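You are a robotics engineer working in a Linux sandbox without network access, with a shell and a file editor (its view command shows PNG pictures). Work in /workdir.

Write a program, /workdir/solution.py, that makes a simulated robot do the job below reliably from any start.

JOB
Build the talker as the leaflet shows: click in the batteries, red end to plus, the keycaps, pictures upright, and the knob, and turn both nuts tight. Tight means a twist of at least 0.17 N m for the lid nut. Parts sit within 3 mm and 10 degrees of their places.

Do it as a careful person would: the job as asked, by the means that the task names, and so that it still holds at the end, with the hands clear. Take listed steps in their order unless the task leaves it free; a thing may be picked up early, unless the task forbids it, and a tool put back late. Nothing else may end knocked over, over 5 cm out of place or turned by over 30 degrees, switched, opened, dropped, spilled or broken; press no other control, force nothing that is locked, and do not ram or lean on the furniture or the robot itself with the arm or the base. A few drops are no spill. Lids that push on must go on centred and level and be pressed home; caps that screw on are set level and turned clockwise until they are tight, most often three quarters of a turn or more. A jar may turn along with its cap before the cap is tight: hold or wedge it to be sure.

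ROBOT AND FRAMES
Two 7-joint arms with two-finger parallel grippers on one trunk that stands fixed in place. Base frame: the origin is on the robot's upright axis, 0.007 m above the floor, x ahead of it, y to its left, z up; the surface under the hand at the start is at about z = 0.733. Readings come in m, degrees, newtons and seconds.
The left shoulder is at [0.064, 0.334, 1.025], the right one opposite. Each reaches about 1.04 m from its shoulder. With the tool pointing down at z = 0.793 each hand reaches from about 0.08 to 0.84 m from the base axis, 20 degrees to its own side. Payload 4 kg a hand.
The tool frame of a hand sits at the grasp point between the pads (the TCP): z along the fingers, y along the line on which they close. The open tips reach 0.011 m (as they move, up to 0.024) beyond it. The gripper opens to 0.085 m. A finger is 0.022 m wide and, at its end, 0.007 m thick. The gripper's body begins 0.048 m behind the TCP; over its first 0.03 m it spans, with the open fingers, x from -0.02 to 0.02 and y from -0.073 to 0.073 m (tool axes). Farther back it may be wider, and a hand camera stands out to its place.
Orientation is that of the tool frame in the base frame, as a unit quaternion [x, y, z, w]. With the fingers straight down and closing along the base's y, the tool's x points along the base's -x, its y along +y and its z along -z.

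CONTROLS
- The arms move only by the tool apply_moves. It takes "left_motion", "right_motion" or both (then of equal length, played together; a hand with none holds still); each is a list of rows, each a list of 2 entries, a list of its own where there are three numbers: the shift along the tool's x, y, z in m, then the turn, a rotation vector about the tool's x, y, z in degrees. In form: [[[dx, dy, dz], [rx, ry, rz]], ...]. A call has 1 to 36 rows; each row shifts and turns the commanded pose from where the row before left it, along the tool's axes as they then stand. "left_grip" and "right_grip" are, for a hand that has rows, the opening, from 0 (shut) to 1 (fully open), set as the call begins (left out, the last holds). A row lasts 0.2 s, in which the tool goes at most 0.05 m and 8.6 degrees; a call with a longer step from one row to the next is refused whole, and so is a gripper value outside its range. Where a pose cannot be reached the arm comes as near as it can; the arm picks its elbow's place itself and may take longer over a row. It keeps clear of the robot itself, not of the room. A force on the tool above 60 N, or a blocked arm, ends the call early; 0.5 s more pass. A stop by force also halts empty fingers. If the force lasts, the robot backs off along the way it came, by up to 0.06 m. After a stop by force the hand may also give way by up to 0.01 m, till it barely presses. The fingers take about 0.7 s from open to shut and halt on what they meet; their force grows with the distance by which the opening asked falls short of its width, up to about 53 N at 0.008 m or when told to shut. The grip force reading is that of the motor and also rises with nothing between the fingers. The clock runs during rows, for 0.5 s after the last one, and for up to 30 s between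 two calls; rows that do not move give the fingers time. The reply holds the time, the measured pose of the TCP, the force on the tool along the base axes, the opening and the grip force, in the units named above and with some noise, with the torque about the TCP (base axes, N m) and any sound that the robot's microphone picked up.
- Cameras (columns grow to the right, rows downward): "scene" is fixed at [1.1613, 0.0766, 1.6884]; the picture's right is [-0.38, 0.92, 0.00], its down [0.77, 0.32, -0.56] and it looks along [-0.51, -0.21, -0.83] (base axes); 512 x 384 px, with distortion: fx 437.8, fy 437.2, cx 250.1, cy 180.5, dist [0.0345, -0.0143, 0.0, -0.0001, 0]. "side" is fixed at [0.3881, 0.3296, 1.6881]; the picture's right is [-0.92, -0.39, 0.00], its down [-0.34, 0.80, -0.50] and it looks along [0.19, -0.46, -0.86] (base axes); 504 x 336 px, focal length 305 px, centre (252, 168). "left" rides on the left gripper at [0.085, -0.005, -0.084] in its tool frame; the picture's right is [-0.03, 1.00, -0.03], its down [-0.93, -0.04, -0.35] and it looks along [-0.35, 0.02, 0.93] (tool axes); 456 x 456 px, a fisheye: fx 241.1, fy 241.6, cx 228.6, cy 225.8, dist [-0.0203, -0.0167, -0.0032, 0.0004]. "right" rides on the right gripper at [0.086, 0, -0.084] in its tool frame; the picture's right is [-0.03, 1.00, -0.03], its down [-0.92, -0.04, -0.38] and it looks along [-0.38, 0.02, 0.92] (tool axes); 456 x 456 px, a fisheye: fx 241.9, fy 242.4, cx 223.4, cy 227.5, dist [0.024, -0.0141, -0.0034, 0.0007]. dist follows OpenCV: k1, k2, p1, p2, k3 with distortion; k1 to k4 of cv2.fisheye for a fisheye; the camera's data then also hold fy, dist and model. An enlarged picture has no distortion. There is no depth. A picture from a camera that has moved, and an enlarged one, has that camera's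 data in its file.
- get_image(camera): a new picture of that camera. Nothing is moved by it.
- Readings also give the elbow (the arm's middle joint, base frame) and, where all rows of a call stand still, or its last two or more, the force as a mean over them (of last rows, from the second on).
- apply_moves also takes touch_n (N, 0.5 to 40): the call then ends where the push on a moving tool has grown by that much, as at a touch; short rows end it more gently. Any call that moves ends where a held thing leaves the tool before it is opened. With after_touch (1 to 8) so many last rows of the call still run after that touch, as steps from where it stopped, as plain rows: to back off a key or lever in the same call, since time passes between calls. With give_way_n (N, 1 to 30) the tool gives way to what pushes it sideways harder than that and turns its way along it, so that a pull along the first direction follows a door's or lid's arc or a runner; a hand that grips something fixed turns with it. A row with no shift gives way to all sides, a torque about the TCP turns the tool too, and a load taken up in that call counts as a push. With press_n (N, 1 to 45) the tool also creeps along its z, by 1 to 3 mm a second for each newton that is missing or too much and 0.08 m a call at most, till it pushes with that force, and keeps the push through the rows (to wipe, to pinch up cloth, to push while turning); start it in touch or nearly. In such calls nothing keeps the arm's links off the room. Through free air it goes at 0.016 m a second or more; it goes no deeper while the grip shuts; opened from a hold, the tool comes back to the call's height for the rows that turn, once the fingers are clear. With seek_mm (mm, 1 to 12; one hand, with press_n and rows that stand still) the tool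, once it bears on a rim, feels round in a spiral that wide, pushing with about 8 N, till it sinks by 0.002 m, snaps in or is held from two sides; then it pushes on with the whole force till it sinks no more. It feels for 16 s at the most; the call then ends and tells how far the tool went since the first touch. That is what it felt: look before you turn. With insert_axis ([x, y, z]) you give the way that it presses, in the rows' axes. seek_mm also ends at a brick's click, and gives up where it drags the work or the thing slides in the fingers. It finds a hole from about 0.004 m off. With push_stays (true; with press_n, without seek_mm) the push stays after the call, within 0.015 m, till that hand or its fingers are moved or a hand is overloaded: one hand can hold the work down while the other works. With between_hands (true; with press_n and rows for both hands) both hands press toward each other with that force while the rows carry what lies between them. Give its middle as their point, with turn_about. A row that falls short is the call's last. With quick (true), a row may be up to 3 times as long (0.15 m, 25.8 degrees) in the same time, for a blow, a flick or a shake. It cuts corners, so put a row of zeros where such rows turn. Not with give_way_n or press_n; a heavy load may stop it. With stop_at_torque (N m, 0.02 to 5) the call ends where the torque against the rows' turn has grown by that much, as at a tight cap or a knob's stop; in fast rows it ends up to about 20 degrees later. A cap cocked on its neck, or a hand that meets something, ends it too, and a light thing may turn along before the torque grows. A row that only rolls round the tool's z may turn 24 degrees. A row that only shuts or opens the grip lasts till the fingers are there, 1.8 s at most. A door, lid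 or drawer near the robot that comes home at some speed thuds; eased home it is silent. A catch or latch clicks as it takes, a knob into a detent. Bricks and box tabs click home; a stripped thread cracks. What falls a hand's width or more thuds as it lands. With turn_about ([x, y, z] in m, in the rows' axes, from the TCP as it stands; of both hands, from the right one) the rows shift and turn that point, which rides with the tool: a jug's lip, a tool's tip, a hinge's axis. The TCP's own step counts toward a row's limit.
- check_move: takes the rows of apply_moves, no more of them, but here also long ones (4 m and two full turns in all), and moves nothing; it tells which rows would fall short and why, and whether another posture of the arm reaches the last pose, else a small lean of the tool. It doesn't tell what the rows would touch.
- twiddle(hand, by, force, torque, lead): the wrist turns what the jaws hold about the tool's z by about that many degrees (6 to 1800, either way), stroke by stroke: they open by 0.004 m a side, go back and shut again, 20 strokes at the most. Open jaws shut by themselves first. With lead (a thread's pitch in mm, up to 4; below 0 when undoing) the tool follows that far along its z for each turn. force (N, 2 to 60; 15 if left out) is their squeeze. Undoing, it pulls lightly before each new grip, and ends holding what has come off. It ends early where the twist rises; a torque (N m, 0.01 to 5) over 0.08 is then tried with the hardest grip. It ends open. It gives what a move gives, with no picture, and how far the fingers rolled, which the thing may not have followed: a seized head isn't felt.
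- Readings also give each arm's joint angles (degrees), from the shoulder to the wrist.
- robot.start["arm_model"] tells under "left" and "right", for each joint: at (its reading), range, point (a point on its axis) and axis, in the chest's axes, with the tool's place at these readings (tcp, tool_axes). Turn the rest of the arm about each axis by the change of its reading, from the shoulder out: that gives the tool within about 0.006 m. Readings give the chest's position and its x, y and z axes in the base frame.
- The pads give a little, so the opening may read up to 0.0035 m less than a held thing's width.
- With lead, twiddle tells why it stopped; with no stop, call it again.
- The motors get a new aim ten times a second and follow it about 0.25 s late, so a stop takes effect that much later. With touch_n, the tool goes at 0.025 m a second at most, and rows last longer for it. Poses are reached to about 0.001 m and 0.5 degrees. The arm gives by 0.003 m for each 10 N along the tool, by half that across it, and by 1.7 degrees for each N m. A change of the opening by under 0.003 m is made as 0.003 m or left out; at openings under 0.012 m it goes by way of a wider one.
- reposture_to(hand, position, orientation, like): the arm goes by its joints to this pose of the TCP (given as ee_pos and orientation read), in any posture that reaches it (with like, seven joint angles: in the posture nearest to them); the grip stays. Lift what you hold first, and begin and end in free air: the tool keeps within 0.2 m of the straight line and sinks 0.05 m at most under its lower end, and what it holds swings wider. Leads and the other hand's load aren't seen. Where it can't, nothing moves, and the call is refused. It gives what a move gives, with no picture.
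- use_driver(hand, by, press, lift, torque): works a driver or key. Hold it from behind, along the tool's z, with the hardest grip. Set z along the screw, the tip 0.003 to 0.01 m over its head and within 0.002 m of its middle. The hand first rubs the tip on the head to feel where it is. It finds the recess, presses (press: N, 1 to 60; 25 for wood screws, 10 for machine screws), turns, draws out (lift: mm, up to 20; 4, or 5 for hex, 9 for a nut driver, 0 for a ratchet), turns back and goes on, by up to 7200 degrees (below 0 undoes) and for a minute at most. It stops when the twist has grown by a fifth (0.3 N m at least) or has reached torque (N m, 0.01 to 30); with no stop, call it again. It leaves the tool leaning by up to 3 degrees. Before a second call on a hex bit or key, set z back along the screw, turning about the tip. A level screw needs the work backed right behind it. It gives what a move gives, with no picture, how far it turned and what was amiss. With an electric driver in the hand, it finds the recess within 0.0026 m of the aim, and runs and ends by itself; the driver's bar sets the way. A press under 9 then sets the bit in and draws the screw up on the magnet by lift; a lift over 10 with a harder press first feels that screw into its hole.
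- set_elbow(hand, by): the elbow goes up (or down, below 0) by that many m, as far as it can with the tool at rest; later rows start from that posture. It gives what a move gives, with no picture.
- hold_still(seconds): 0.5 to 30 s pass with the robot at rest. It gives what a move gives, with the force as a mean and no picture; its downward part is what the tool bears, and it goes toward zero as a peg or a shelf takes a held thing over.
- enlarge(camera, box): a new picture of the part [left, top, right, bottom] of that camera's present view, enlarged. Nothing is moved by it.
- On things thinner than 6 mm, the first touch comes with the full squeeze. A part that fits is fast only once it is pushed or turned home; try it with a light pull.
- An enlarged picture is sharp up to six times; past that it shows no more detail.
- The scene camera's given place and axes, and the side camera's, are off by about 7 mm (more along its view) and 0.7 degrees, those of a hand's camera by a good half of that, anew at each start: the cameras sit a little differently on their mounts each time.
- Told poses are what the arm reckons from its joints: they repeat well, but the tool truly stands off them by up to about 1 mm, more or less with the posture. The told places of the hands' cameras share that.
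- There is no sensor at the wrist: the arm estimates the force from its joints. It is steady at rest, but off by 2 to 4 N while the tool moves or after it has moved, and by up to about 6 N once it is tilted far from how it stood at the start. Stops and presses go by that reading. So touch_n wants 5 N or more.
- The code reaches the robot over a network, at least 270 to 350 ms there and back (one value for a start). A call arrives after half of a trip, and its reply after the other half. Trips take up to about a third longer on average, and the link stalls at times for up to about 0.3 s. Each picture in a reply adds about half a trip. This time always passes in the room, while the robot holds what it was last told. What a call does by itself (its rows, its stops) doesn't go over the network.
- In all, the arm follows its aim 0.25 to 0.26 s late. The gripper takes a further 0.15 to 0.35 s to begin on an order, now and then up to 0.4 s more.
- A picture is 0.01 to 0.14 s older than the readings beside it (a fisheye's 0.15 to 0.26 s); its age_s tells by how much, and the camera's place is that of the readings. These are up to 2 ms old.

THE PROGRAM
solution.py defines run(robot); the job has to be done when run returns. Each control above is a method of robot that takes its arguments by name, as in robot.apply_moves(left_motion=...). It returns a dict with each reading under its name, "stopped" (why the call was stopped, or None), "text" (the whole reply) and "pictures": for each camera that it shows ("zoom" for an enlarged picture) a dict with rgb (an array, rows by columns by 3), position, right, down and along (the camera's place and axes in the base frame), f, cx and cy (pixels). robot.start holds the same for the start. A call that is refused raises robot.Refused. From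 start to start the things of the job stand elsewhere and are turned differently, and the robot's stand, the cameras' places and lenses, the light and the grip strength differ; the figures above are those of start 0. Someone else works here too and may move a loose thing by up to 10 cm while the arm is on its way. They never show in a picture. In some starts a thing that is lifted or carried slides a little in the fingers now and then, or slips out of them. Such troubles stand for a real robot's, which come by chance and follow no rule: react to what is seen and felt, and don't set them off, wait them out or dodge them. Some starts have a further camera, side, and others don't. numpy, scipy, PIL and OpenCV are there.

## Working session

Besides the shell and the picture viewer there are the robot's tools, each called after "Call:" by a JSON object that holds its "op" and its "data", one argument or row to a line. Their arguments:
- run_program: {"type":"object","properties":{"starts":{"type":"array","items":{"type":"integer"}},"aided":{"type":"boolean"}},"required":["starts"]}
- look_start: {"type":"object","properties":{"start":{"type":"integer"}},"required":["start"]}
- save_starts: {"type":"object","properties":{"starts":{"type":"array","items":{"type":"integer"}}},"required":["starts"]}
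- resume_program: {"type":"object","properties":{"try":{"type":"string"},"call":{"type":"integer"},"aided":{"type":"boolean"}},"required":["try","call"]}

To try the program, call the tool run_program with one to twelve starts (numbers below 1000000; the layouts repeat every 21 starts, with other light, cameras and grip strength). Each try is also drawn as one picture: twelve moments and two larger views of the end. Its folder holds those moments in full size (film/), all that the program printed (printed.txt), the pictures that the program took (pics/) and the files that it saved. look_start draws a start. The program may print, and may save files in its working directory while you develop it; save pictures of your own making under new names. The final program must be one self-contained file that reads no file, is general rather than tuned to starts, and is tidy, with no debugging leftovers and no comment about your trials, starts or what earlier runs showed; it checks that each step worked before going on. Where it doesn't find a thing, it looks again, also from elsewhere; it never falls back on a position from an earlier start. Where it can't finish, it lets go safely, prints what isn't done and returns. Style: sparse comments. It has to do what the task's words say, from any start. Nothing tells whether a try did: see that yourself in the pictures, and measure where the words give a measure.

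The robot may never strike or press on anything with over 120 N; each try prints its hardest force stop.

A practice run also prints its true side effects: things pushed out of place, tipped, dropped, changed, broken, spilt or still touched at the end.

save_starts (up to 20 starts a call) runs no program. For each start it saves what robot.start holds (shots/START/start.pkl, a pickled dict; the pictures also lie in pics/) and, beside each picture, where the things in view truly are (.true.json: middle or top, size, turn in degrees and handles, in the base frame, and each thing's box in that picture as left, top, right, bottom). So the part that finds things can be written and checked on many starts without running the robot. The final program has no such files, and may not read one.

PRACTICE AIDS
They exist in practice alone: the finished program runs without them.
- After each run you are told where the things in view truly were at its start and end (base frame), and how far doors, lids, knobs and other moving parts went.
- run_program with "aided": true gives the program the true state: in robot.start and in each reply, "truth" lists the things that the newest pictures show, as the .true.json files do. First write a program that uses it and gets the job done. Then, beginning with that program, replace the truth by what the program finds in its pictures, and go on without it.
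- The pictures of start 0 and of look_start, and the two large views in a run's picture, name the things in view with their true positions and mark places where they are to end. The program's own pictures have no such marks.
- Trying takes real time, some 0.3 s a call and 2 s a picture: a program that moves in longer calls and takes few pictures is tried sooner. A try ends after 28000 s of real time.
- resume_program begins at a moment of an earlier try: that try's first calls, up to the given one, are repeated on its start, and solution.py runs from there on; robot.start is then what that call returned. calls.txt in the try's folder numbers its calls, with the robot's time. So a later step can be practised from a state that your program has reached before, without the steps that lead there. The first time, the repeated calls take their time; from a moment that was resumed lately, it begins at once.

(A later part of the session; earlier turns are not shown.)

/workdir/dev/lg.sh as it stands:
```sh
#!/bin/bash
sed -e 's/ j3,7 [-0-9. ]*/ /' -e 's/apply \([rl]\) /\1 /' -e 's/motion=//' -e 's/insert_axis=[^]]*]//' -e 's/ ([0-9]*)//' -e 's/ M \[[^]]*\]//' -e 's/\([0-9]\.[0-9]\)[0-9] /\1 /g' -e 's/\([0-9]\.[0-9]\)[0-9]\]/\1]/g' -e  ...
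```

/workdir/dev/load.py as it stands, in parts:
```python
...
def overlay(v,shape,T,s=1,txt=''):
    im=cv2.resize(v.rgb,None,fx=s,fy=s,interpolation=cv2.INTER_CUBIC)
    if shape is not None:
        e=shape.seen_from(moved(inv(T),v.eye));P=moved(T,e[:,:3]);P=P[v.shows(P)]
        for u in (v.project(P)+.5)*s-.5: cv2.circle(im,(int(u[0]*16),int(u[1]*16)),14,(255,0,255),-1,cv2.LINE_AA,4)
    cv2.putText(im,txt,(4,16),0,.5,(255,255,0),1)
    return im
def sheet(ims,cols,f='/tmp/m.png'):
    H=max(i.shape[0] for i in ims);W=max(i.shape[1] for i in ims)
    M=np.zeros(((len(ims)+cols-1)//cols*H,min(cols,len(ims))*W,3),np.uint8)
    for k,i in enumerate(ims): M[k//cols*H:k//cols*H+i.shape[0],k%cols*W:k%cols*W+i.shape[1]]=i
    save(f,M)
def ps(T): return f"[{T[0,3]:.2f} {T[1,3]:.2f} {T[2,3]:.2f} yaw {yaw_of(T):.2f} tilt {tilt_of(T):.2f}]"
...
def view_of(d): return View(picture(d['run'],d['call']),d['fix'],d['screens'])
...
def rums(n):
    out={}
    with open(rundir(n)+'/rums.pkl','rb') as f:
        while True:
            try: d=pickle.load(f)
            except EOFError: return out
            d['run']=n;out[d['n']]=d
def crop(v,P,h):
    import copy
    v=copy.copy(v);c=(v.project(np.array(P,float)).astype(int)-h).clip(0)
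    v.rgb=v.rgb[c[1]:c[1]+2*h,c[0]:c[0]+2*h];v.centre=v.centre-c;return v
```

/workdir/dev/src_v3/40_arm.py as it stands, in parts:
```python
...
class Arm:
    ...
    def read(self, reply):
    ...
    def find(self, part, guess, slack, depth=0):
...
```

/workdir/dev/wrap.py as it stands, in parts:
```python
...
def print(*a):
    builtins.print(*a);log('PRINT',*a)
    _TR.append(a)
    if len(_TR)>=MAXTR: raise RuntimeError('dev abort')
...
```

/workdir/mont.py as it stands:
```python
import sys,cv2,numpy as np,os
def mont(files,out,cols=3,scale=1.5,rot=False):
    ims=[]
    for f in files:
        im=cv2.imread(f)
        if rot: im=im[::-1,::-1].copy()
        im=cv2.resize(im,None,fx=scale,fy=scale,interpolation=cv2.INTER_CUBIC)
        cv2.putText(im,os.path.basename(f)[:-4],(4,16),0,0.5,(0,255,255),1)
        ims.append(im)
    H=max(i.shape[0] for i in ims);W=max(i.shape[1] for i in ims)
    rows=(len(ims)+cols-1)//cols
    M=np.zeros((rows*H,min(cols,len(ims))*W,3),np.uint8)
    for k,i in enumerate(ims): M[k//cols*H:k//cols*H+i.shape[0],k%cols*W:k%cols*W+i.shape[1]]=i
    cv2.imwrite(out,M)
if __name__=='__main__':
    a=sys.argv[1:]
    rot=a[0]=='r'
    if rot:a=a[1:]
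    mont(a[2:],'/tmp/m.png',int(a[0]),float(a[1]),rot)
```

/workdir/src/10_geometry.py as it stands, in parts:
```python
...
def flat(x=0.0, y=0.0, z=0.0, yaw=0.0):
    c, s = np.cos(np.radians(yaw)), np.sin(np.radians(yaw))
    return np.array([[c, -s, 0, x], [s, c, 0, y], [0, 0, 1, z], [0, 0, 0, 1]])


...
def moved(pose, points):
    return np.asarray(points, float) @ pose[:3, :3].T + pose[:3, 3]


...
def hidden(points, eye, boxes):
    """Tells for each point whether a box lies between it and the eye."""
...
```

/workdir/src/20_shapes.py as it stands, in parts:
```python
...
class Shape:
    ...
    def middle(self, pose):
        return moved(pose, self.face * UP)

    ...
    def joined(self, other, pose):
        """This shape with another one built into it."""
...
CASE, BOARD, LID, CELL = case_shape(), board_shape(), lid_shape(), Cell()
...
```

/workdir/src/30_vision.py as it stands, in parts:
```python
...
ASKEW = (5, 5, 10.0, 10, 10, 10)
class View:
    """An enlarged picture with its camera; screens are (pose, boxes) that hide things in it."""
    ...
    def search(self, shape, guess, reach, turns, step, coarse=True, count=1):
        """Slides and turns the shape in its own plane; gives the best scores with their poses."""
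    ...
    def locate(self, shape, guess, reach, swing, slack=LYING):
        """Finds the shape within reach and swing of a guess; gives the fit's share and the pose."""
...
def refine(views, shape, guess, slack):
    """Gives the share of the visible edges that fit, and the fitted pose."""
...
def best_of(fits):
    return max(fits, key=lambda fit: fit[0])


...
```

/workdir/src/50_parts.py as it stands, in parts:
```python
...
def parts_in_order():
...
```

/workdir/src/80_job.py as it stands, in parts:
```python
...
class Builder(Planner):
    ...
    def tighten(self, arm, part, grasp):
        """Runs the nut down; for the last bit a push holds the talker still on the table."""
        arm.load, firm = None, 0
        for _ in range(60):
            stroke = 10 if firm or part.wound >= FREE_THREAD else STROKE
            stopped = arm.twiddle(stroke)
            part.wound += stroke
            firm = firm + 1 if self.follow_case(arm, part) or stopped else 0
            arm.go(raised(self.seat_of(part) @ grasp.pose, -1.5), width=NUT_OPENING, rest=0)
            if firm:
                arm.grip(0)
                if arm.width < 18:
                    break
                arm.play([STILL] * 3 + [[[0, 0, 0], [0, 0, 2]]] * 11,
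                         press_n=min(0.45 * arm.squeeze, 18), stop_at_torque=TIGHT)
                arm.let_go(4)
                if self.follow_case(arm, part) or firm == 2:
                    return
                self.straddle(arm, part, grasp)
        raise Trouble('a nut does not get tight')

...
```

Call:
{"op": "run_program", "data": {
  "starts": [1,5,20,16,10],
  "aided": true
}}

```text
start 1: the program ran to its end; ended at 1657 s after 919 calls; force stops 0; side effects: none; picture: runs/051_start1/film.png
truly, at the start (base frame, m): talker case middle [0.663, 0.004, 0.77], turned -164.0 degrees; speaker middle [0.533, -0.306, 0.759], turned 58.0 degrees; switch board middle [0.732, -0.218, 0.758], turned 98.0 degrees; talker lid middle [0.766, 0.247, 0.768], turned -92.0 degrees; battery middle [0.866, -0.039, 0.756], turned 91.0 degrees; battery middle [0.617, -0.179, 0.756], turned 12.0 degrees; more keycap middle [0.874, -0.274, 0.757], turned 20.0 degrees; drink keycap middle [0.73, -0.498, 0.757], turned -102.0 degrees; eat keycap middle [0.711, -0.382, 0.757], turned -84.0 degrees; yes keycap middle [0.638, -0.339, 0.757], turned -80.0 degrees; no keycap middle [0.609, 0.348, 0.757], turned 83.0 degrees; help keycap middle [0.822, 0.012, 0.757], turned 15.0 degrees; lid nut middle [0.532, -0.36, 0.755], turned 75.0 degrees; lid nut middle [0.602, 0.226, 0.755], turned -143.0 degrees; volume knob middle [0.625, 0.435, 0.757], turned 29.0 degrees; battery rest middle [0.571, -0.232, 0.753], turned -102.0 degrees
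truly, at the end (base frame, m): talker case middle [0.662, 0.003, 0.77], turned -164.0 degrees; speaker middle [0.754, -0.031, 0.765], turned 63.0 degrees; switch board middle [0.654, 0.032, 0.77], turned -164.0 degrees; talker lid middle [0.85, 0.259, 0.768], turned -92.0 degrees; battery middle [0.704, -0.045, 0.766], turned -164.0 degrees; battery middle [0.65, -0.061, 0.766], turned -164.0 degrees; more keycap middle [0.712, 0.023, 0.781], turned -164.0 degrees; drink keycap middle [0.66, 0.008, 0.781], turned -164.0 degrees; eat keycap middle [0.608, -0.006, 0.781], turned -164.0 degrees; yes keycap middle [0.67, -0.024, 0.774], turned 107.0 degrees; no keycap middle [0.609, 0.348, 0.757], turned 83.0 degrees; help keycap middle [0.822, 0.012, 0.757], turned 15.0 degrees; lid nut middle [0.532, -0.36, 0.755], turned 75.0 degrees; lid nut middle [0.602, 0.226, 0.755], turned -143.0 degrees; volume knob middle [0.625, 0.435, 0.757], turned 29.0 degrees; battery rest middle [0.571, -0.232, 0.753], turned -102.0 degrees
Trying again: INJECTED drop of yes keycap at 9/17
Trying again: not to be seen: yes keycap
Trying again: the yes keycap has toppled over
Trying again: not to be seen: yes keycap
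Trying again: not to be seen: yes keycap
Trying again: the yes keycap has toppled over
Trying again: not to be seen: yes keycap
Trying again: not to be seen: yes keycap
Trying again: the yes keycap has toppled over
Trying again: not to be seen: yes keycap
Giving up: ten tries did not do it. Not fitted: yes keycap, no keycap, help keycap, lid, nut, nut, knob.

start 5: the program ran to its end; ended at 586 s after 264 calls; force stops 0; side effects: none; picture: runs/051_start5/film.png
truly, at the start (base frame, m): talker case middle [0.706, 0.018, 0.758], turned -80.0 degrees; speaker middle [0.601, -0.303, 0.747], turned 125.0 degrees; switch board middle [0.811, -0.37, 0.746], turned -47.0 degrees; talker lid middle [0.768, 0.263, 0.755], turned 19.0 degrees; battery middle [0.491, -0.064, 0.743], turned -100.0 degrees; battery middle [0.784, -0.166, 0.743], turned 35.0 degrees; more keycap middle [0.514, -0.353, 0.744], turned 147.0 degrees; drink keycap middle [0.583, 0.378, 0.744], turned 155.0 degrees; eat keycap middle [0.517, -0.43, 0.744], turned 8.0 degrees; yes keycap middle [0.544, -0.022, 0.744], turned -109.0 degrees; no keycap middle [0.631, 0.525, 0.744], turned 58.0 degrees; help keycap middle [0.554, 0.188, 0.744], turned -29.0 degrees; lid nut middle [0.637, -0.2, 0.742], turned 97.0 degrees; lid nut middle [0.571, 0.079, 0.742], turned -82.0 degrees; volume knob middle [0.5, -0.269, 0.745], turned -75.0 degrees; battery rest middle [0.558, -0.169, 0.74], turned -105.0 degrees
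truly, at the end (base frame, m): talker case middle [0.683, -0.012, 0.758], turned -93.0 degrees; speaker middle [0.745, 0.064, 0.753], turned -137.0 degrees; switch board middle [0.653, -0.011, 0.758], turned -93.0 degrees; talker lid middle [0.683, -0.012, 0.769], turned -93.0 degrees; battery middle [0.739, -0.044, 0.753], turned -93.0 degrees; battery middle [0.742, 0.012, 0.753], turned -94.0 degrees; more keycap middle [0.681, 0.042, 0.769], turned -93.0 degrees; drink keycap middle [0.678, -0.012, 0.769], turned -93.0 degrees; eat keycap middle [0.675, -0.066, 0.768], turned -93.0 degrees; yes keycap middle [0.631, 0.045, 0.768], turned -92.0 degrees; no keycap middle [0.628, -0.009, 0.768], turned -93.0 degrees; help keycap middle [0.625, -0.063, 0.768], turned -93.0 degrees; lid nut middle [0.666, -0.105, 0.779], turned -28.0 degrees; lid nut middle [0.675, 0.083, 0.779], turned -167.0 degrees; volume knob middle [0.737, -0.095, 0.779], turned -2.0 degrees; battery rest middle [0.558, -0.169, 0.74], turned -105.0 degrees
The talker is built.

start 20: the program ran to its end; ended at 932 s after 444 calls; force stops 0; side effects: none; picture: runs/051_start20/film.png
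truly, at the start (base frame, m): talker case middle [0.771, -0.061, 0.753], turned 169.0 degrees; speaker middle [0.621, -0.017, 0.742], turned 86.0 degrees; switch board middle [0.806, -0.411, 0.741], turned 4.0 degrees; talker lid middle [0.768, 0.265, 0.751], turned -97.0 degrees; battery middle [0.662, -0.185, 0.739], turned 55.0 degrees; battery middle [0.645, -0.532, 0.739], turned -22.0 degrees; more keycap middle [0.729, -0.21, 0.74], turned -29.0 degrees; drink keycap middle [0.628, -0.358, 0.74], turned -38.0 degrees; eat keycap middle [0.601, 0.175, 0.74], turned -139.0 degrees; yes keycap middle [0.56, -0.288, 0.74], turned -142.0 degrees; no keycap middle [0.569, -0.036, 0.74], turned -156.0 degrees; help keycap middle [0.563, -0.125, 0.74], turned 37.0 degrees; lid nut middle [0.665, -0.261, 0.738], turned -79.0 degrees; lid nut middle [0.575, 0.114, 0.738], turned -159.0 degrees; volume knob middle [0.643, 0.372, 0.74], turned -129.0 degrees; battery rest middle [0.599, -0.209, 0.736], turned -88.0 degrees
truly, at the end (base frame, m): talker case middle [0.645, 0.148, 0.753], turned 169.0 degrees; switch board middle [0.65, 0.177, 0.753], turned 170.0 degrees; talker lid middle [0.644, 0.148, 0.764], turned 170.0 degrees; battery middle [0.66, 0.086, 0.749], turned 170.0 degrees; battery middle [0.605, 0.096, 0.749], turned 169.0 degrees; more keycap middle [0.699, 0.143, 0.764], turned 169.0 degrees; drink keycap middle [0.646, 0.152, 0.764], turned 170.0 degrees; eat keycap middle [0.592, 0.162, 0.764], turned 170.0 degrees; yes keycap middle [0.708, 0.192, 0.764], turned 170.0 degrees; no keycap middle [0.655, 0.202, 0.764], turned 170.0 degrees; help keycap middle [0.601, 0.211, 0.764], turned 170.0 degrees; lid nut middle [0.554, 0.177, 0.774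], turned -76.0 degrees; lid nut middle [0.739, 0.142, 0.774], turned -175.0 degrees; volume knob middle [0.555, 0.106, 0.774], turned -130.0 degrees; battery rest middle [0.599, -0.209, 0.736], turned -88.0 degrees
Trying again: INJECTED drop of battery at 13/16
Trying again: INJECTED drop of battery at 4/9
Trying again: INJECTED drop of nut at 12/16
The talker is built.

start 16: the program ran to its end; ended at 1247 s after 892 calls; force stops 0; side effects: talker cell on the floor; picture: runs/051_start16/film.png
truly, at the start (base frame, m): talker case middle [0.678, -0.185, 0.754], turned -85.0 degrees; speaker middle [0.559, -0.564, 0.743], turned -71.0 degrees; switch board middle [0.853, -0.517, 0.742], turned -41.0 degrees; talker lid middle [0.776, 0.065, 0.752], turned -118.0 degrees; battery middle [0.543, -0.151, 0.74], turned 28.0 degrees; battery middle [0.528, -0.225, 0.74], turned -11.0 degrees; more keycap middle [0.703, -0.355, 0.741], turned -7.0 degrees; drink keycap middle [0.814, -0.203, 0.741], turned -55.0 degrees; eat keycap middle [0.661, -0.475, 0.741], turned 174.0 degrees; yes keycap middle [0.555, 0.284, 0.741], turned -94.0 degrees; no keycap middle [0.572, -0.024, 0.741], turned -90.0 degrees; help keycap middle [0.739, -0.445, 0.741], turned 75.0 degrees; lid nut middle [0.773, -0.321, 0.739], turned 25.0 degrees; lid nut middle [0.621, 0.086, 0.739], turned -6.0 degrees; volume knob middle [0.593, 0.197, 0.741], turned -119.0 degrees; battery rest middle [0.54, -0.312, 0.737], turned -48.0 degrees
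truly, at the end (base frame, m): talker case middle [0.678, -0.185, 0.754], turned -85.0 degrees; speaker middle [0.559, -0.564, 0.743], turned -71.0 degrees; switch board middle [0.853, -0.517, 0.742], turned -41.0 degrees; talker lid middle [0.776, 0.065, 0.752], turned -118.0 degrees; battery middle [0.517, -0.059, 0.74], turned -92.0 degrees; battery middle [-0.627, -0.271, 0.0], turned 80.0 degrees; more keycap middle [0.703, -0.355, 0.741], turned -7.0 degrees; drink keycap middle [0.814, -0.203, 0.741], turned -55.0 degrees; eat keycap middle [0.661, -0.475, 0.741], turned 174.0 degrees; yes keycap middle [0.555, 0.284, 0.741], turned -94.0 degrees; no keycap middle [0.572, -0.024, 0.741], turned -90.0 degrees; help keycap middle [0.739, -0.445, 0.741], turned 75.0 degrees; lid nut middle [0.773, -0.321, 0.739], turned 25.0 degrees; lid nut middle [0.621, 0.086, 0.739], turned -6.0 degrees; volume knob middle [0.593, 0.197, 0.741], turned -119.0 degrees; battery rest middle [0.54, -0.312, 0.737], turned -48.0 degrees
Trying again: INJECTED drop of battery at 4/11
Trying again: INJECTED drop of battery at 1/5
Trying again: not to be seen: battery
Trying again: not to be seen: battery
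Trying again: not to be seen: battery
Trying again: not to be seen: battery
Trying again: not to be seen: battery
Trying again: not to be seen: battery
Trying again: not to be seen: battery
Trying again: not to be seen: battery
Giving up: ten tries did not do it. Not fitted: battery, battery, speaker, board, more keycap, drink keycap, eat keycap, yes keycap, no keycap, help keycap, lid, nut, nut, knob.

start 10: the program ran to its end; ended at 962 s after 457 calls; force stops 0; side effects: none; picture: runs/051_start10/film.png
truly, at the start (base frame, m): talker case middle [0.724, 0.096, 0.769], turned -77.0 degrees; speaker middle [0.764, -0.145, 0.758], turned -119.0 degrees; switch board middle [0.771, -0.319, 0.757], turned -95.0 degrees; talker lid middle [0.765, 0.442, 0.767], turned 8.0 degrees; battery middle [0.55, 0.123, 0.755], turned -117.0 degrees; battery middle [0.658, -0.185, 0.755], turned 162.0 degrees; more keycap middle [0.471, 0.527, 0.756], turned 44.0 degrees; drink keycap middle [0.867, -0.077, 0.756], turned -52.0 degrees; eat keycap middle [0.583, -0.204, 0.756], turned 66.0 degrees; yes keycap middle [0.6, -0.336, 0.756], turned 14.0 degrees; no keycap middle [0.53, 0.339, 0.756], turned 49.0 degrees; help keycap middle [0.596, 0.26, 0.756], turned -111.0 degrees; lid nut middle [0.54, -0.155, 0.754], turned 117.0 degrees; lid nut middle [0.509, -0.048, 0.754], turned -122.0 degrees; volume knob middle [0.573, 0.001, 0.756], turned -110.0 degrees; battery rest middle [0.598, -0.078, 0.751], turned -87.0 degrees
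truly, at the end (base frame, m): talker case middle [0.685, 0.126, 0.769], turned -76.0 degrees; speaker middle [0.723, 0.217, 0.764], turned -133.0 degrees; switch board middle [0.656, 0.119, 0.769], turned -76.0 degrees; talker lid middle [0.685, 0.126, 0.78], turned -76.0 degrees; battery middle [0.735, 0.166, 0.765], turned -76.0 degrees; battery middle [0.748, 0.112, 0.765], turned -77.0 degrees; more keycap middle [0.668, 0.177, 0.78], turned -76.0 degrees; drink keycap middle [0.681, 0.125, 0.78], turned -76.0 degrees; eat keycap middle [0.693, 0.073, 0.78], turned -77.0 degrees; yes keycap middle [0.619, 0.166, 0.78], turned -76.0 degrees; no keycap middle [0.632, 0.113, 0.78], turned -76.0 degrees; help keycap middle [0.645, 0.061, 0.78], turned -77.0 degrees; lid nut middle [0.651, 0.215, 0.79], turned 14.0 degrees; lid nut middle [0.696, 0.032, 0.79], turned 169.0 degrees; volume knob middle [0.76, 0.062, 0.79], turned -106.0 degrees; battery rest middle [0.598, -0.078, 0.751], turned -87.0 degrees
Trying again: INJECTED drop of battery at 6/9
Trying again: the board is not where it was expected
Trying again: INJECTED drop of drink keycap at 12/12
Trying again: INJECTED drop of knob at 8/8
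The talker is built.
```

```bash
cd /workdir && dev/lg.sh 051 16 | awk '/#### advance/{f=1} f' | head -42 | cut -c1-150; grep -E "rum" runs/051_start1/log.txt | head -6 | sed 's/  */ /g' | cut -c1-140; python3 mont.py 1 1 $(ls runs/051_start1/rum*.jpg | sed -n '2p;5p')
```

```text
#### advance battery call 53
## shift battery call 53
## take right battery spin90 tilt-29 w49.7 call 53
54 150.8 l 11 [339.8 270.3 959.7 y0.0 t0.3] F [-0.1 0.0 2.1] w 0.0 42.9 
55 155.2 r 18 grip=0.726 [540.6 -145.1 803.7 y118.2 t28.9] F [0.6 0.3 -0.7] w 62.4 0.2 
 fit9 CELL q=0.8 [542.1 -150.5 739.7 y28.2 t0.0] d [-0.6 0.2 -0.0 -0. -0. -0.0]
57 158.6 r touch_n=8 2 [539.4 -146.3 758.8 y118.2 t28.9] F [0.9 -0.8 0.2] w 62.4 0.1 
58 160.5 r 1 grip=0.0 [539.6 -146.3 759.0 y118.2 t28.9] F [0.8 -0.8 0.2] w 49.9 53.4 
59 161.5 r 1 [539.1 -147.0 778.9 y118.2 t28.9] F [0.6 -1.2 -2.2] w 49.9 53.5 
## set_down right spin90 tilt-29 w49.7 call 59
60 165.9 r 17 [524.9 -59.6 783.5 y5.0 t29.1] F [-0.4 0.4 -1.1] w 49.9 53.6 
 fit10 CELL q=0.0 [520.4 -59.8 764.4 y-83.3 t0.3] d [-0.4 0.5 0.1 0.0 0.0 1.5 ]
 gauge q=0.5 [523.9 -60.1 765.8 y-77.9 t2.3] d [ 0.0 4.0 1.4 0.1 -2.0 6.8]
62 169.2 r touch_n=8 2 [521.3 -59.3 758.8 y-1.4 t29.1] F [-0.3 0.8 3.7] w 49.9 53.0 
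63 171.0 r 1 grip=0.728 [521.7 -59.0 758.7 y-2.0 t29.1] F [0.2 0.7 0.2] w 61.6 0.0 
64 172.4 r 3 [520.8 -59.6 802.2 y-2.0 t29.1] F [-0.7 0.3 -0.2] w 61.6 0.1 
#### advance battery call 64
## take right battery spin0 tilt-8 w14.1 call 64
65 175.0 r 8 grip=0.307 [529.7 -225.5 805.9 y-11.3 t7.8] F [0.9 0.6 -0.9] w 25.6 0.0 
 fit11 CELL q=0.9 [528.2 -224.5 738.6 y-11.2 t0.0] d [-0.1 -0.1 -1.1 0. -0. 0.1]
67 178.3 r touch_n=8 2 [529.3 -225.2 760.1 y-11.3 t7.9] F [0.7 -0.1 1.3] w 25.6 0.0 
68 179.9 r 1 grip=0.0 [529.5 -225.4 760.7 y-11.3 t7.9] F [0.7 -0.2 1.9] w 14.1 53.7 
69 180.9 r 1 [529.5 -225.1 780.8 y-11.3 t7.9] F [0.8 -0.1 -2.2] w 14.1 53.4 
## seat right spin0 tilt-8 w14.1 call 69
70 182.8 r 5 [592.3 -196.5 789.4 y-35.5 t7.9] F [0.6 0.0 -0.7] w 14.1 53.9 
71 184.6 r 5 grip=0.2 [684.4 -164.6 800.9 y-68.4 t7.8] F [-0.3 0.7 -0.7] w 22.4 0.1 
72 186.3 r 1 grip=0.0 [684.2 -164.6 800.9 y-68.2 t7.8] F [-0.2 0.6 -0.9] w 0.0 38.3 
PRINT Trying again: INJECTED drop of battery at 4/11
## clear_hands call 72
73 187.3 r 1 grip=0.0 [684.2 -164.7 800.9 y-68.2 t7.8] F [-0.2 0.6 -0.9] w 0.0 38.7 
74 189.0 r 1 grip=0.059 [684.2 -164.6 800.9 y-68.2 t7.8] F [-0.2 0.7 -0.9] w 6.1 0.0 
75 190.5 r 3 [684.2 -165.3 846.1 y-68.2 t7.8] F [0.1 0.3 -1.4] w 6.1 0.0 
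## examine battery call 75
76 194.5 r 14 [339.6 -269.7 959.9 y-0.2 t0.2] F [1.5 0.2 -1.6] w 6.1 0.0 
77 199.2 l 19 grip=1.0 [643.1 -144.9 919.9 y-40.2 t21.5] F [-1.3 1.1 1.0] w 85.1 0.1 
79 204.2 l 18 [338.7 269.8 959.1 y0.2 t0.2] F [-0.5 -0.3 2.4] w 85.1 0.0 
80 209.0 r 20 grip=1.0 [568.5 -141.8 926.4 y139.8 t0.1] F [0.2 0.1 -0.2] w 85.1 0.1 
82 212.6 r 11 grip=1.0 [700.0 -146.9 925.0 y79.8 t0.2] F [1.3 0.7 -0.7] w 85.1 0.1 
 rum12 CELL v3 q=0.6 [631.8 -172.3 745.7 y-46.0 t1.4] guess [ 684. -163. 740.] truth [ 632. -173. 746.] -46.0 94 19s
## survey call 83
84 231.8 r 14 grip=0.0 [510.1 -300.2 1169.9 y-0.0 t22.1] F [-0.3 -0.3 -1.1] w 0.0 43.5 
scan 3
 rum41 yes v3 q=0.27 [571.92 69.68 745.63 yaw 145.18 tilt 1.61] guess [641. 41. 748.] truth [670. -24. 774.] 107.0 101 44s
 rum42 T180_0 v3 q=0.48 [608.81 -7.52 765.15 yaw 107.60 tilt 6.91] guess [641. 41. 748.] truth [670. -24. 774.] 107.0 101 18s
 rum43 T101_0 v3 q=0.44 [590.35 77.76 750.68 yaw -74.33 tilt 2.94] guess [641. 41. 748.] truth [670. -24. 774.] 107.0 101 17s
 rum44 yes v3 q=0.25 [609.81 37.35 746.93 yaw 55.14 tilt 0.96] guess [662. 4. 748.] truth [670. -24. 774.] 107.0 101 40s
 rum45 T180_0 v3 q=0.54 [609.48 -6.98 764.45 yaw -164.42 tilt 3.72] guess [662. 4. 748.] truth [670. -24. 774.] 107.0 101 15s
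 rum46 T101_0 v3 q=0.58 [652.28 -80.21 756.01 yaw 105.56 tilt 2.07] guess [662. 4. 748.] truth [670. -24. 774.] 107.0 101 16s
```

View /tmp/m.png

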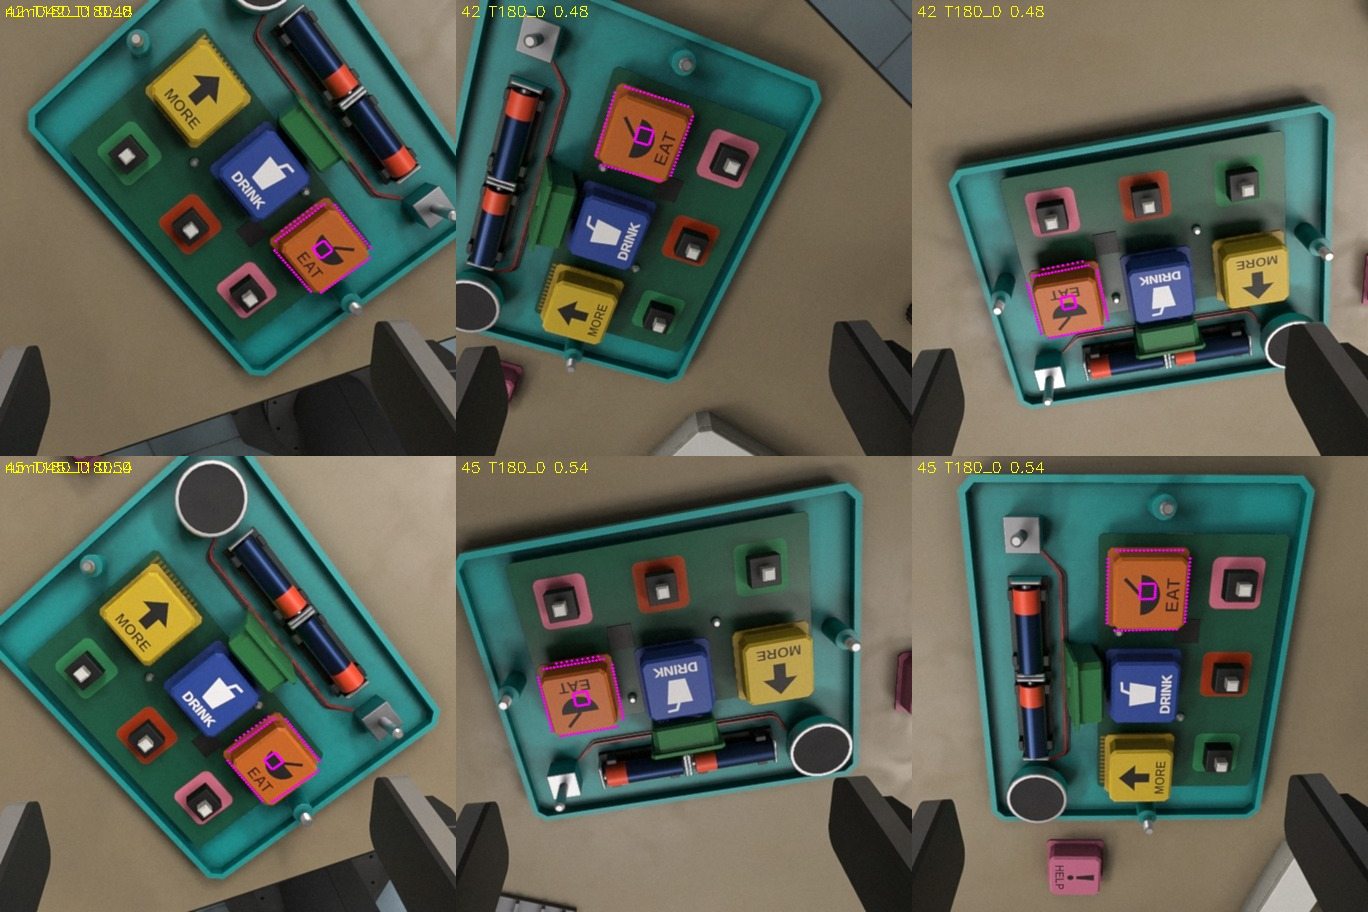

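```bash
cd /workdir/dev && dev=1 ./lg.sh 051 16 | grep -B7 "drop of battery at 1/5" | cut -c1-110; cat > t18.py <<'E'
from load import *
st=pickle.load(open(sorted(glob.glob('../runs/051_start1/state_*.pkl'))[-1],'rb'))
P=parts_in_order();cs=CASE
for p in P[:7]: cs=cs.joined(p.shape,p.seat)
sh=list(P[7].forms)[2];R=rums('51/1')
old=View.shows
for cover in (0,1):
  if cover:
    def shows(self,points): return old(self,points)&~hidden(moved(inv(st['case']),points),moved(inv(st['case']),self.eye),cs.solids)
    View.shows=shows
  ims=[]
  for n in (43,46):
    d=R[n];views=[view_of(dict(v,run='51/1')) for v in d['views']]
    F=[]
    for yaw in (107,287):
        g=flat(670,-24,754,yaw)
        for v in views:
            T=v.locate(sh,g,6,8,ASKEW)[1]
            for _ in range(3): q,T=refine(views,sh,T,ASKEW)
            F.append((q,T))
    q,T=best_of(F);print(cover,n,q,ps(T),[round(refine([v],sh,T,ASKEW)[0],2) for v in views],[round(v.search(sh,T,3,[0],sh.stride)[0][0],2) for v in views],[round(v.search(sh,d['guess']@flat(z=2),100,sh.turns,sh.stride,count=5)[4][0],2) for v in views])
    ims+=[overlay(crop(v,sh.middle(T),60),sh,T,1.8) for v in views]
sheet(ims,6)
E
python3 t18.py
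```

```text
115 262.3 r touch_n=8 2 [632.1 -172.2 761.2 y44.0 t1.5] F [0.4 -0.2 0.4] w 61.6 0.0 
116 264.4 r 1 grip=0.0 [632.2 -172.3 761.5 y44.0 t1.5] F [0.2 -0.1 0.7] w 49.9 53.3 
117 265.4 r 1 [631.8 -172.6 780.4 y44.0 t1.5] F [0.4 -0.1 -2.1] w 49.9 53.2 
## set_down right spin90 tilt0 w49.7 call 117
118 266.7 r 2 [631.5 -172.5 802.1 y44.0 t1.3] F [0.2 -0.3 -1.5] w 49.9 52.9 
119 268.5 r 5 grip=0.681 [539.2 -200.1 780.5 y35.3 t0.1] F [-0.3 0.0 -0.2] w 58.4 0.1 
120 270.9 r 1 grip=0.0 [539.7 -199.7 780.7 y35.3 t0.2] F [-0.2 0.2 -0.1] w 0.0 39.3 {'heard': 'thud thud'} 
PRINT Trying again: INJECTED drop of battery at 1/5
0 43 0.6575791114076184 [670.54 -25.26 757.50 yaw 106.68 tilt 0.58] [np.float64(0.88), np.float64(0.74), np.float64(0.44)] [0.17, 0.13, 0.07] [0.51, 0.49, 0.39]
0 46 0.6408876497777308 [670.61 -25.58 753.44 yaw 107.19 tilt 1.26] [np.float64(0.73), np.float64(0.57), np.float64(0.74)] [0.1, 0.13, 0.11] [0.5, 0.4, 0.55]
1 43 0.7031336421577549 [671.17 -25.07 757.52 yaw 106.86 tilt 1.60] [np.float64(0.89), np.float64(0.73), np.float64(0.51)] [0.17, 0.13, 0.06] [0.51, 0.49, 0.39]
1 46 0.7065833292776631 [670.79 -25.56 753.42 yaw 107.25 tilt 0.98] [np.float64(0.73), np.float64(0.85), np.float64(0.73)] [0.1, 0.14, 0.11] [0.5, 0.4, 0.55]
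```

View /tmp/m.png

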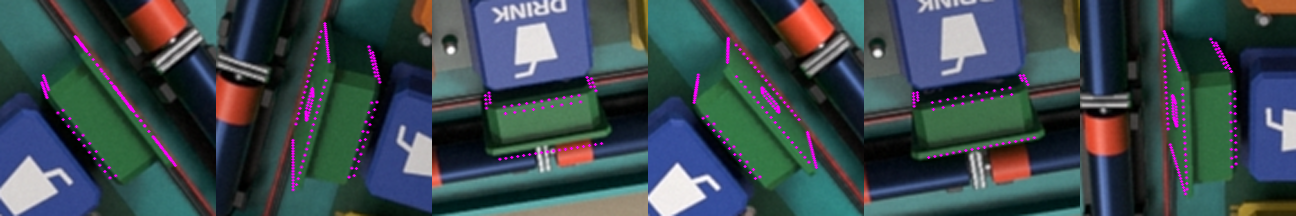

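```bash
cd /workdir && cat dev/nuts.py | head -30; for d in runs/040_start* runs/038_start{6,7,12,14}; do echo $d; grep -B1 -A1 "stop_at_torque" $d/log.txt | grep -v '^--' | python3 -c "
import sys,re
L=sys.stdin.read().strip().split('\n')
for a,b,c in zip(L[::3],L[1::3],L[2::3]):
    M=lambda l:float(re.search(r' M \[(.*?)\]',l)[1].split(',')[2]);Y=lambda l:float(re.search(r'yaw ([-\d.]+)',l)[1])
    print('  grip',re.search(r' w [\d.]+ ([\d.]+)',a)[1],'Mz',M(a),M(b),M(c),'dyaw',round(Y(b)-Y(a),1),b[b.find('{'):][:150] if '{' in b else '')
"; done; grep -m3 "stop_at" runs/046_start100/calls.txt | cut -c1-400
```

```text
import re,glob,sys
for f in sorted(glob.glob(f'runs/{sys.argv[1]}_*/log.txt')):
    o='';tot=0;yaw=0
    for l in open(f):
        m=re.search(r'yaw ([-\d.]+)',l)
        if l.startswith('## tighten'): o+=' || ';tot=0
        if 'twidd' in l:
            r=re.search(r"rolled': ([-\d.]+)",l);r=float(r[1]) if r else 0;tot+=r
            if 'stopped' in l: o+=f' stop@{tot:.0f}'
        if 'stop_at_torque' in l:
            o+=f" P{float(re.search(r'press_n=([\d.]+)',l)[1]):.0f}:{(yaw-float(m[1]))%360:.0f}{'S' if 'stopped' in l else ''}/{re.search(r'M \[.*?, .*?, (.*?)\]',l)[1]}@{tot:.0f}"
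        if m and re.match(r'\d+ ',l): yaw=float(m[1])
    print(f[9:-8],o)
runs/040_start10
  grip 29.9 Mz 0.13 0.26 0.05 dyaw -21.5 
  grip 29.6 Mz 0.16 -0.16 0.06 dyaw -5.8 {'stopped': 'stopped in row 8 (left hand): the torque grew by the amount asked; the commanded pose is now the measured one', 'stopped in row 8 (left h
  grip 29.7 Mz 0.0 0.39 0.04 dyaw -21.5 
  grip 29.6 Mz 0.29 0.37 0.07 dyaw -21.1 
runs/040_start11
  grip 83.6 Mz 0.06 -0.08 0.12 dyaw -8.8 {'stopped': 'stopped in row 9 (right hand): the torque grew by the amount asked; the commanded pose is now the measured one', 'stopped in row 9 (right
  grip 83.7 Mz -0.02 -0.17 0.07 dyaw -2.6 {'stopped': 'stopped in row 6 (right hand): the torque grew by the amount asked; the commanded pose is now the measured one', 'stopped in row 6 (right
  grip 83.7 Mz 0.18 -0.09 0.11 dyaw -16.9 {'stopped': 'stopped in row 13 (right hand): the torque grew by the amount asked; the commanded pose is now the measured one', 'stopped in row 13 (rig
  grip 83.6 Mz 0.07 0.37 0.1 dyaw -5.0 {'stopped': 'stopped in row 7 (right hand): the torque grew by the amount asked; the commanded pose is now the measured one', 'stopped in row 7 (right
runs/040_start18
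  grip 31.0 Mz 0.03 0.14 0.18 dyaw -14.2 {'stopped': 'stopped in row 11 (right hand): the torque grew by the amount asked; the commanded pose is now the measured one', 'stopped in row 11 (rig
  grip 31.0 Mz -0.05 0.02 0.1 dyaw -3.3 {'stopped': 'stopped in row 6 (right hand): the torque grew by the amount asked; the commanded pose is now the measured one', 'stopped in row 6 (right
  grip 30.6 Mz -0.07 -0.13 0.06 dyaw -19.3 {'stopped': 'stopped in row 14 (right hand): the torque grew by the amount asked; the commanded pose is now the measured one', 'stopped in row 14 (rig
  grip 30.5 Mz 0.08 -0.28 -0.12 dyaw -0.8 {'stopped': 'stopped in row 6 (right hand): the torque grew by the amount asked; the commanded pose is now the measured one', 'stopped in row 6 (right
runs/040_start9
  grip 26.5 Mz 0.03 0.16 0.01 dyaw -21.8 
  grip 27.0 Mz 0.19 0.25 0.14 dyaw -21.7 
  grip 27.0 Mz 0.1 0.25 0.1 dyaw -21.9 
  grip 26.3 Mz 0.21 0.11 -0.04 dyaw -21.8 
runs/038_start6
  grip 26.0 Mz 0.03 0.14 -0.02 dyaw -34.9 
  grip 25.5 Mz 0.02 0.3 0.13 dyaw -34.8 
  grip 25.6 Mz 0.16 0.2 0.03 dyaw -34.5 
  grip 25.9 Mz -0.02 0.24 0.06 dyaw -34.8 
runs/038_start7
  grip 22.9 Mz 0.01 0.1 -0.09 dyaw -34.6 
  grip 22.6 Mz -0.02 0.04 -0.15 dyaw -34.9 
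  grip 22.8 Mz 0.07 0.23 0.11 dyaw -34.5 
  grip 23.0 Mz 0.12 0.08 -0.05 dyaw -34.5 
runs/038_start12
  grip 60.4 Mz -0.14 0.07 0.04 dyaw -10.6 {'stopped': 'stopped in row 8 (left hand): the torque grew by the amount asked; the commanded pose is now the measured one', 'stopped in row 8 (left h
  grip 60.5 Mz 0.13 -0.51 0.05 dyaw -13.3 {'stopped': 'stopped in row 10 (left hand): the torque grew by the amount asked; the commanded pose is now the measured one', 'stopped in row 10 (left
  grip 60.8 Mz 0.03 -0.17 -0.1 dyaw -26.7 {'stopped': 'stopped in row 15 (right hand): the torque grew by the amount asked; the commanded pose is now the measured one', 'stopped in row 15 (rig
  grip 60.6 Mz -0.32 -0.52 -0.1 dyaw -1.3 {'stopped': 'stopped in row 5 (right hand): the torque grew by the amount asked; the commanded pose is now the measured one', 'stopped in row 5 (right
runs/038_start14
  grip 36.0 Mz 0.05 -0.3 -0.05 dyaw -21.9 {'stopped': 'stopped in row 13 (right hand): the torque grew by the amount asked; the commanded pose is now the measured one', 'stopped in row 13 (rig
  grip 36.3 Mz -0.14 -0.37 -0.1 dyaw -2.1 {'stopped': 'stopped in row 6 (right hand): the torque grew by the amount asked; the commanded pose is now the measured one', 'stopped in row 6 (right
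  grip 35.6 Mz -0.08 -0.4 -0.12 dyaw -20.9 {'stopped': 'stopped in row 12 (right hand): the torque grew by the amount asked; the commanded pose is now the measured one', 'stopped in row 12 (rig
  grip 35.9 Mz -0.11 -0.3 0.04 dyaw -1.3 {'stopped': 'stopped in row 5 (right hand): the torque grew by the amount asked; the commanded pose is now the measured one', 'stopped in row 5 (right
```

```bash
cd /workdir && grep -l -E "stop_at_torque|twiddle" dev/x*.py; cat dev/mkresume.py dev/rs.py; for f in $(grep -l "stop_at_torque" runs/*/log.txt); do echo $f $(grep -o "stop_at_torque=[0-9.]*" $f | sort | uniq -c | awk '{print $2"x"$1}' | sed 's/stop_at_torque=//'); done | grep -v -E "runs/0(3[1-9]|4)" ; grep -h -m1 "stop_at_torque.*stopped" runs/040_start11/log.txt | cut -c150-700; grep -h "twidd.*stopped" runs/038_start7/log.txt | cut -c1-600 | head -3
```

```text
dev/x10.py
dev/x13.py
dev/x3.py
dev/x4.py
dev/x5.py
dev/x6.py
# usage: mkresume.py RUN CALL  -> dev/resume.py
import sys,glob
d=glob.glob(f'/workdir/runs/{int(sys.argv[1]):03d}_*')[0]
open('/workdir/dev/resume.py','w').write(f'''
def _cal(self):
    st=pickle.load(open('{d}/state_{int(sys.argv[2]):04d}.pkl','rb'))
    self.height,self.clutter,self.first_yaw,self.case.pose=st['height'],st['clutter'],st['first_yaw'],st['case']
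    for k in('ground','airspace'):
        a=Area.__new__(Area);a.sides=st[k];setattr(self,k,a)
    for a,m in zip(self.arms,st['mounts']): a.mount_error=m
    for pose in st['fitted']: self.count_in(self.loose[0],pose)
    for p,q in zip(self.loose,st['loose']): p.pose,p.seat=q['pose'],q['seat']
    s=Builder.survey
    def once(self): Builder.survey=s
    Builder.survey=once
Builder.calibrate=_cal
''')
import re,glob,sys,numpy as np
np.set_printoptions(suppress=True,precision=1,linewidth=200)
def P(l):
    m=re.search(r'\[([-\d.]+) ([-\d.]+) ([-\d.]+) yaw ([-\d.]+) tilt ([-\d.]+)\] F \[([^\]]*)\]',l)
    return np.array([float(m[i]) for i in (1,2,3)]),np.array(eval(m[6])),float(l.split()[1])
n=0
for f in sorted(glob.glob(f'runs/{sys.argv[1]}_*/log.txt')):
    L=[l for l in open(f) if re.match(r'\d+ ',l)]
    for i,l in enumerate(L[:-3]):
        if 'press_n=42' in l:
            j=i+1+('grip=' in L[i+1])
            p0,F,t=P(l);pb,_,tb=P(L[i-1]);p1,F1,t1=P(L[j-1]);p2,F2,t2=P(L[j]);p3,_,_=P(L[j+1])
            n+=1
            if n%4==0: print(f[5:16],l.split()[0],'F',F,'dur %.1f'%(t-tb),'F after grip',F1,'rise',p2-p1,'%.1f s'%(t2-t1),'next',p3-p1)
runs/014_start0/log.txt 0.3x12
runs/027_start13/log.txt 0.45x2
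runs/028_start13/log.txt 0.03x2 0.06x2 0.1x23 0.2x2
w 24.0 83.9 j3,7 11.7 -78.2 0.348 -0.106 {'stopped': 'stopped in row 9 (right hand): the torque grew by the amount asked; the commanded pose is now the measured one', 'stopped in row 9 (right hand)': 'the torque grew by the amount asked; the commanded pose is now the measured one'} 
394 1012.9 (1985) twidd l by=50 lead=1.0 torque=0.08 [710.50 236.80 800.00 yaw -99.98 tilt 0.36] F [-1.5, 0.0, -1.2] M [-0.03, -0.18, -0.13] w 36.0 0.1 j3,7 -16.9 83.7 0.431 0.323 {'stopped': 'the twist at the wrist rose to the torque asked for', 'fingers rolled': 32.0, 'strokes': 2} 
404 1045.5 (2027) twidd l by=50 lead=1.0 torque=0.08 [713.10 237.30 800.60 yaw -96.32 tilt 0.36] F [0.1, -0.2, 0.1] M [0.04, -0.01, -0.06] w 36.0 0.0 j3,7 -16.8 80.8 0.432 0.324 {'stopped': 'the twist at the wrist rose to the torque asked for', 'strokes': 2} 
508 1390.6 (2447) twidd r by=50 lead=1.0 torque=0.08 [616.30 79.00 800.80 yaw 73.33 tilt 0.16] F [1.5, -0.5, 1.9] M [0.05, 0.37, -0.08] w 35.5 0.2 j3,7 -9.3 33.8 0.386 -0.12 {'stopped': 'the twist at the wrist rose to the torque asked for', 'fingers rolled': 32.0, 'strokes': 2} 
```

```bash
cd /workdir && cat dev/x13.py; grep -E "stop_at_torque" runs/038_start7/log.txt | cut -c1-170; grep -E "stop_at_torque" runs/040_start9/log.txt | cut -c1-170;  grep -B2 -A2 -m2 -E "stop_at_torque" runs/040_start9/log.txt | tail -5| cut -c1-170; grep -n stop_at runs/040_start9/calls.txt | cut -c1-60; head -3 runs/040_start9/calls.txt | cut -c1-200
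```

```text
def run(robot):
    robot=Spy(robot)
    arm=Arm(robot,'right')
    home=arm.pose.copy()
    def tr(tag):
        arm.look(home[:3,3],150)
        n=min(TRUTH['lid nut'] if 'lid nut' in TRUTH else sum([v for k,v in TRUTH.items() if 'nut' in k],[]),key=lambda t:norm(np.array(t['centre'][:2])*1e3-home[:2,3]))
        c=[v for k,v in TRUTH.items() if 'lid' in k and 'nut' not in k][0][0]
        print(tag,'nut',n['yaw'],n['centre'],'lid',c['yaw'],c['centre'])
    tr('start')
    for tq,by in ((0.02,50),(0.03,50),(0.04,50),(0.04,50),(0.04,15),(0.05,15),(0.06,15)):
        r=arm.read(robot.twiddle(hand='right',by=by,lead=1.0,torque=tq));arm.aim=arm.pose
        tr(f"{tq} {by} {r['stopped']} {r.get('fingers rolled')} {r.get('strokes')}")
        arm.go(home,width=32,rest=0)
398 1023.4 (2002) apply l press_n=10.305 stop_at_torque=0.45 motion=17 [710.60 235.50 796.30 yaw -129.79 tilt 0.11] F [-1.4, 0.2, 8.0] M [-0.23, 0.36, 0.1] w 23.6 22.8 j3
408 1056.0 (2046) apply l press_n=10.17 stop_at_torque=0.45 motion=17 [713.50 235.80 796.60 yaw -131.23 tilt 0.23] F [-2.9, -0.1, 9.8] M [-0.14, 0.41, 0.04] w 24.0 23.0 j
512 1400.6 (2467) apply r press_n=10.26 stop_at_torque=0.45 motion=17 [616.90 79.40 797.00 yaw 48.16 tilt 0.36] F [-0.9, -3.6, 9.6] M [0.19, 0.45, 0.23] w 24.0 22.7 j3,7 
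522 1431.8 (2514) apply r press_n=10.35 stop_at_torque=0.45 motion=17 [617.30 80.00 796.80 yaw 48.16 tilt 0.34] F [-1.4, -2.0, 11.5] M [0.04, 0.49, 0.08] w 24.0 22.4 j3,7
346 884.7 (963) apply l press_n=11.925 stop_at_torque=0.4 motion=14 [689.60 254.70 803.50 yaw -90.08 tilt 0.23] F [-5.2, -0.4, 12.5] M [0.07, 0.35, 0.16] w 24.0 26.8 j3,7
357 913.8 (999) apply l press_n=12.15 stop_at_torque=0.4 motion=14 [689.30 254.70 803.40 yaw -89.92 tilt 0.11] F [-4.2, -1.9, 12.1] M [0.28, 0.32, 0.25] w 24.0 26.9 j3,7 
467 1246.7 (1400) apply l press_n=12.15 stop_at_torque=0.4 motion=14 [677.80 65.30 803.50 yaw -89.84 tilt 0.26] F [-1.1, -2.2, 10.9] M [0.45, 0.26, 0.25] w 23.6 27.0 j3,7
478 1275.6 (1447) apply l press_n=11.835 stop_at_torque=0.4 motion=14 [678.10 64.00 803.50 yaw -90.00 tilt 0.36] F [-2.1, -2.2, 12.1] M [0.47, 0.34, 0.11] w 24.0 26.5 j3,
355 908.7 (988) apply l motion=1 grip=0.376 [689.50 257.20 806.70 yaw -68.40 tilt 0.11] F [1.8, -1.4, 0.3] M [0.53, 0.1, 0.21] w 31.6 0.1 j3,7 -12.9 54.9 0.415 0.329  
356 910.1 (990) apply l motion=1 grip=0.0 [689.20 257.10 806.70 yaw -68.24 tilt 0.11] F [0.6, -1.6, 0.8] M [0.52, 0.16, 0.19] w 23.6 27.0 j3,7 -12.9 54.9 0.415 0.329  
357 913.8 (999) apply l press_n=12.15 stop_at_torque=0.4 motion=14 [689.30 254.70 803.40 yaw -89.92 tilt 0.11] F [-4.2, -1.9, 12.1] M [0.28, 0.32, 0.25] w 24.0 26.9 j3,7 
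358 915.6 (1004) apply l motion=1 grip=0.376 [689.40 254.70 803.40 yaw -89.92 tilt 0.11] F [1.4, -0.2, -0.4] M [0.22, 0.12, 0.14] w 31.6 0.0 j3,7 -17.8 73.8 0.418 0.34  
359 917.0 (1004) apply l motion=3 [689.60 257.30 838.40 yaw -90.00 tilt 0.16] F [1.5, -0.7, 0.8] M [0.17, 0.09, -0.03] w 31.6 0.0 j3,7 -18.3 74.5 0.408 0.342  
1 0.2 s get_image
2 0.6 s get_image
3 9.9 s reposture_to
```

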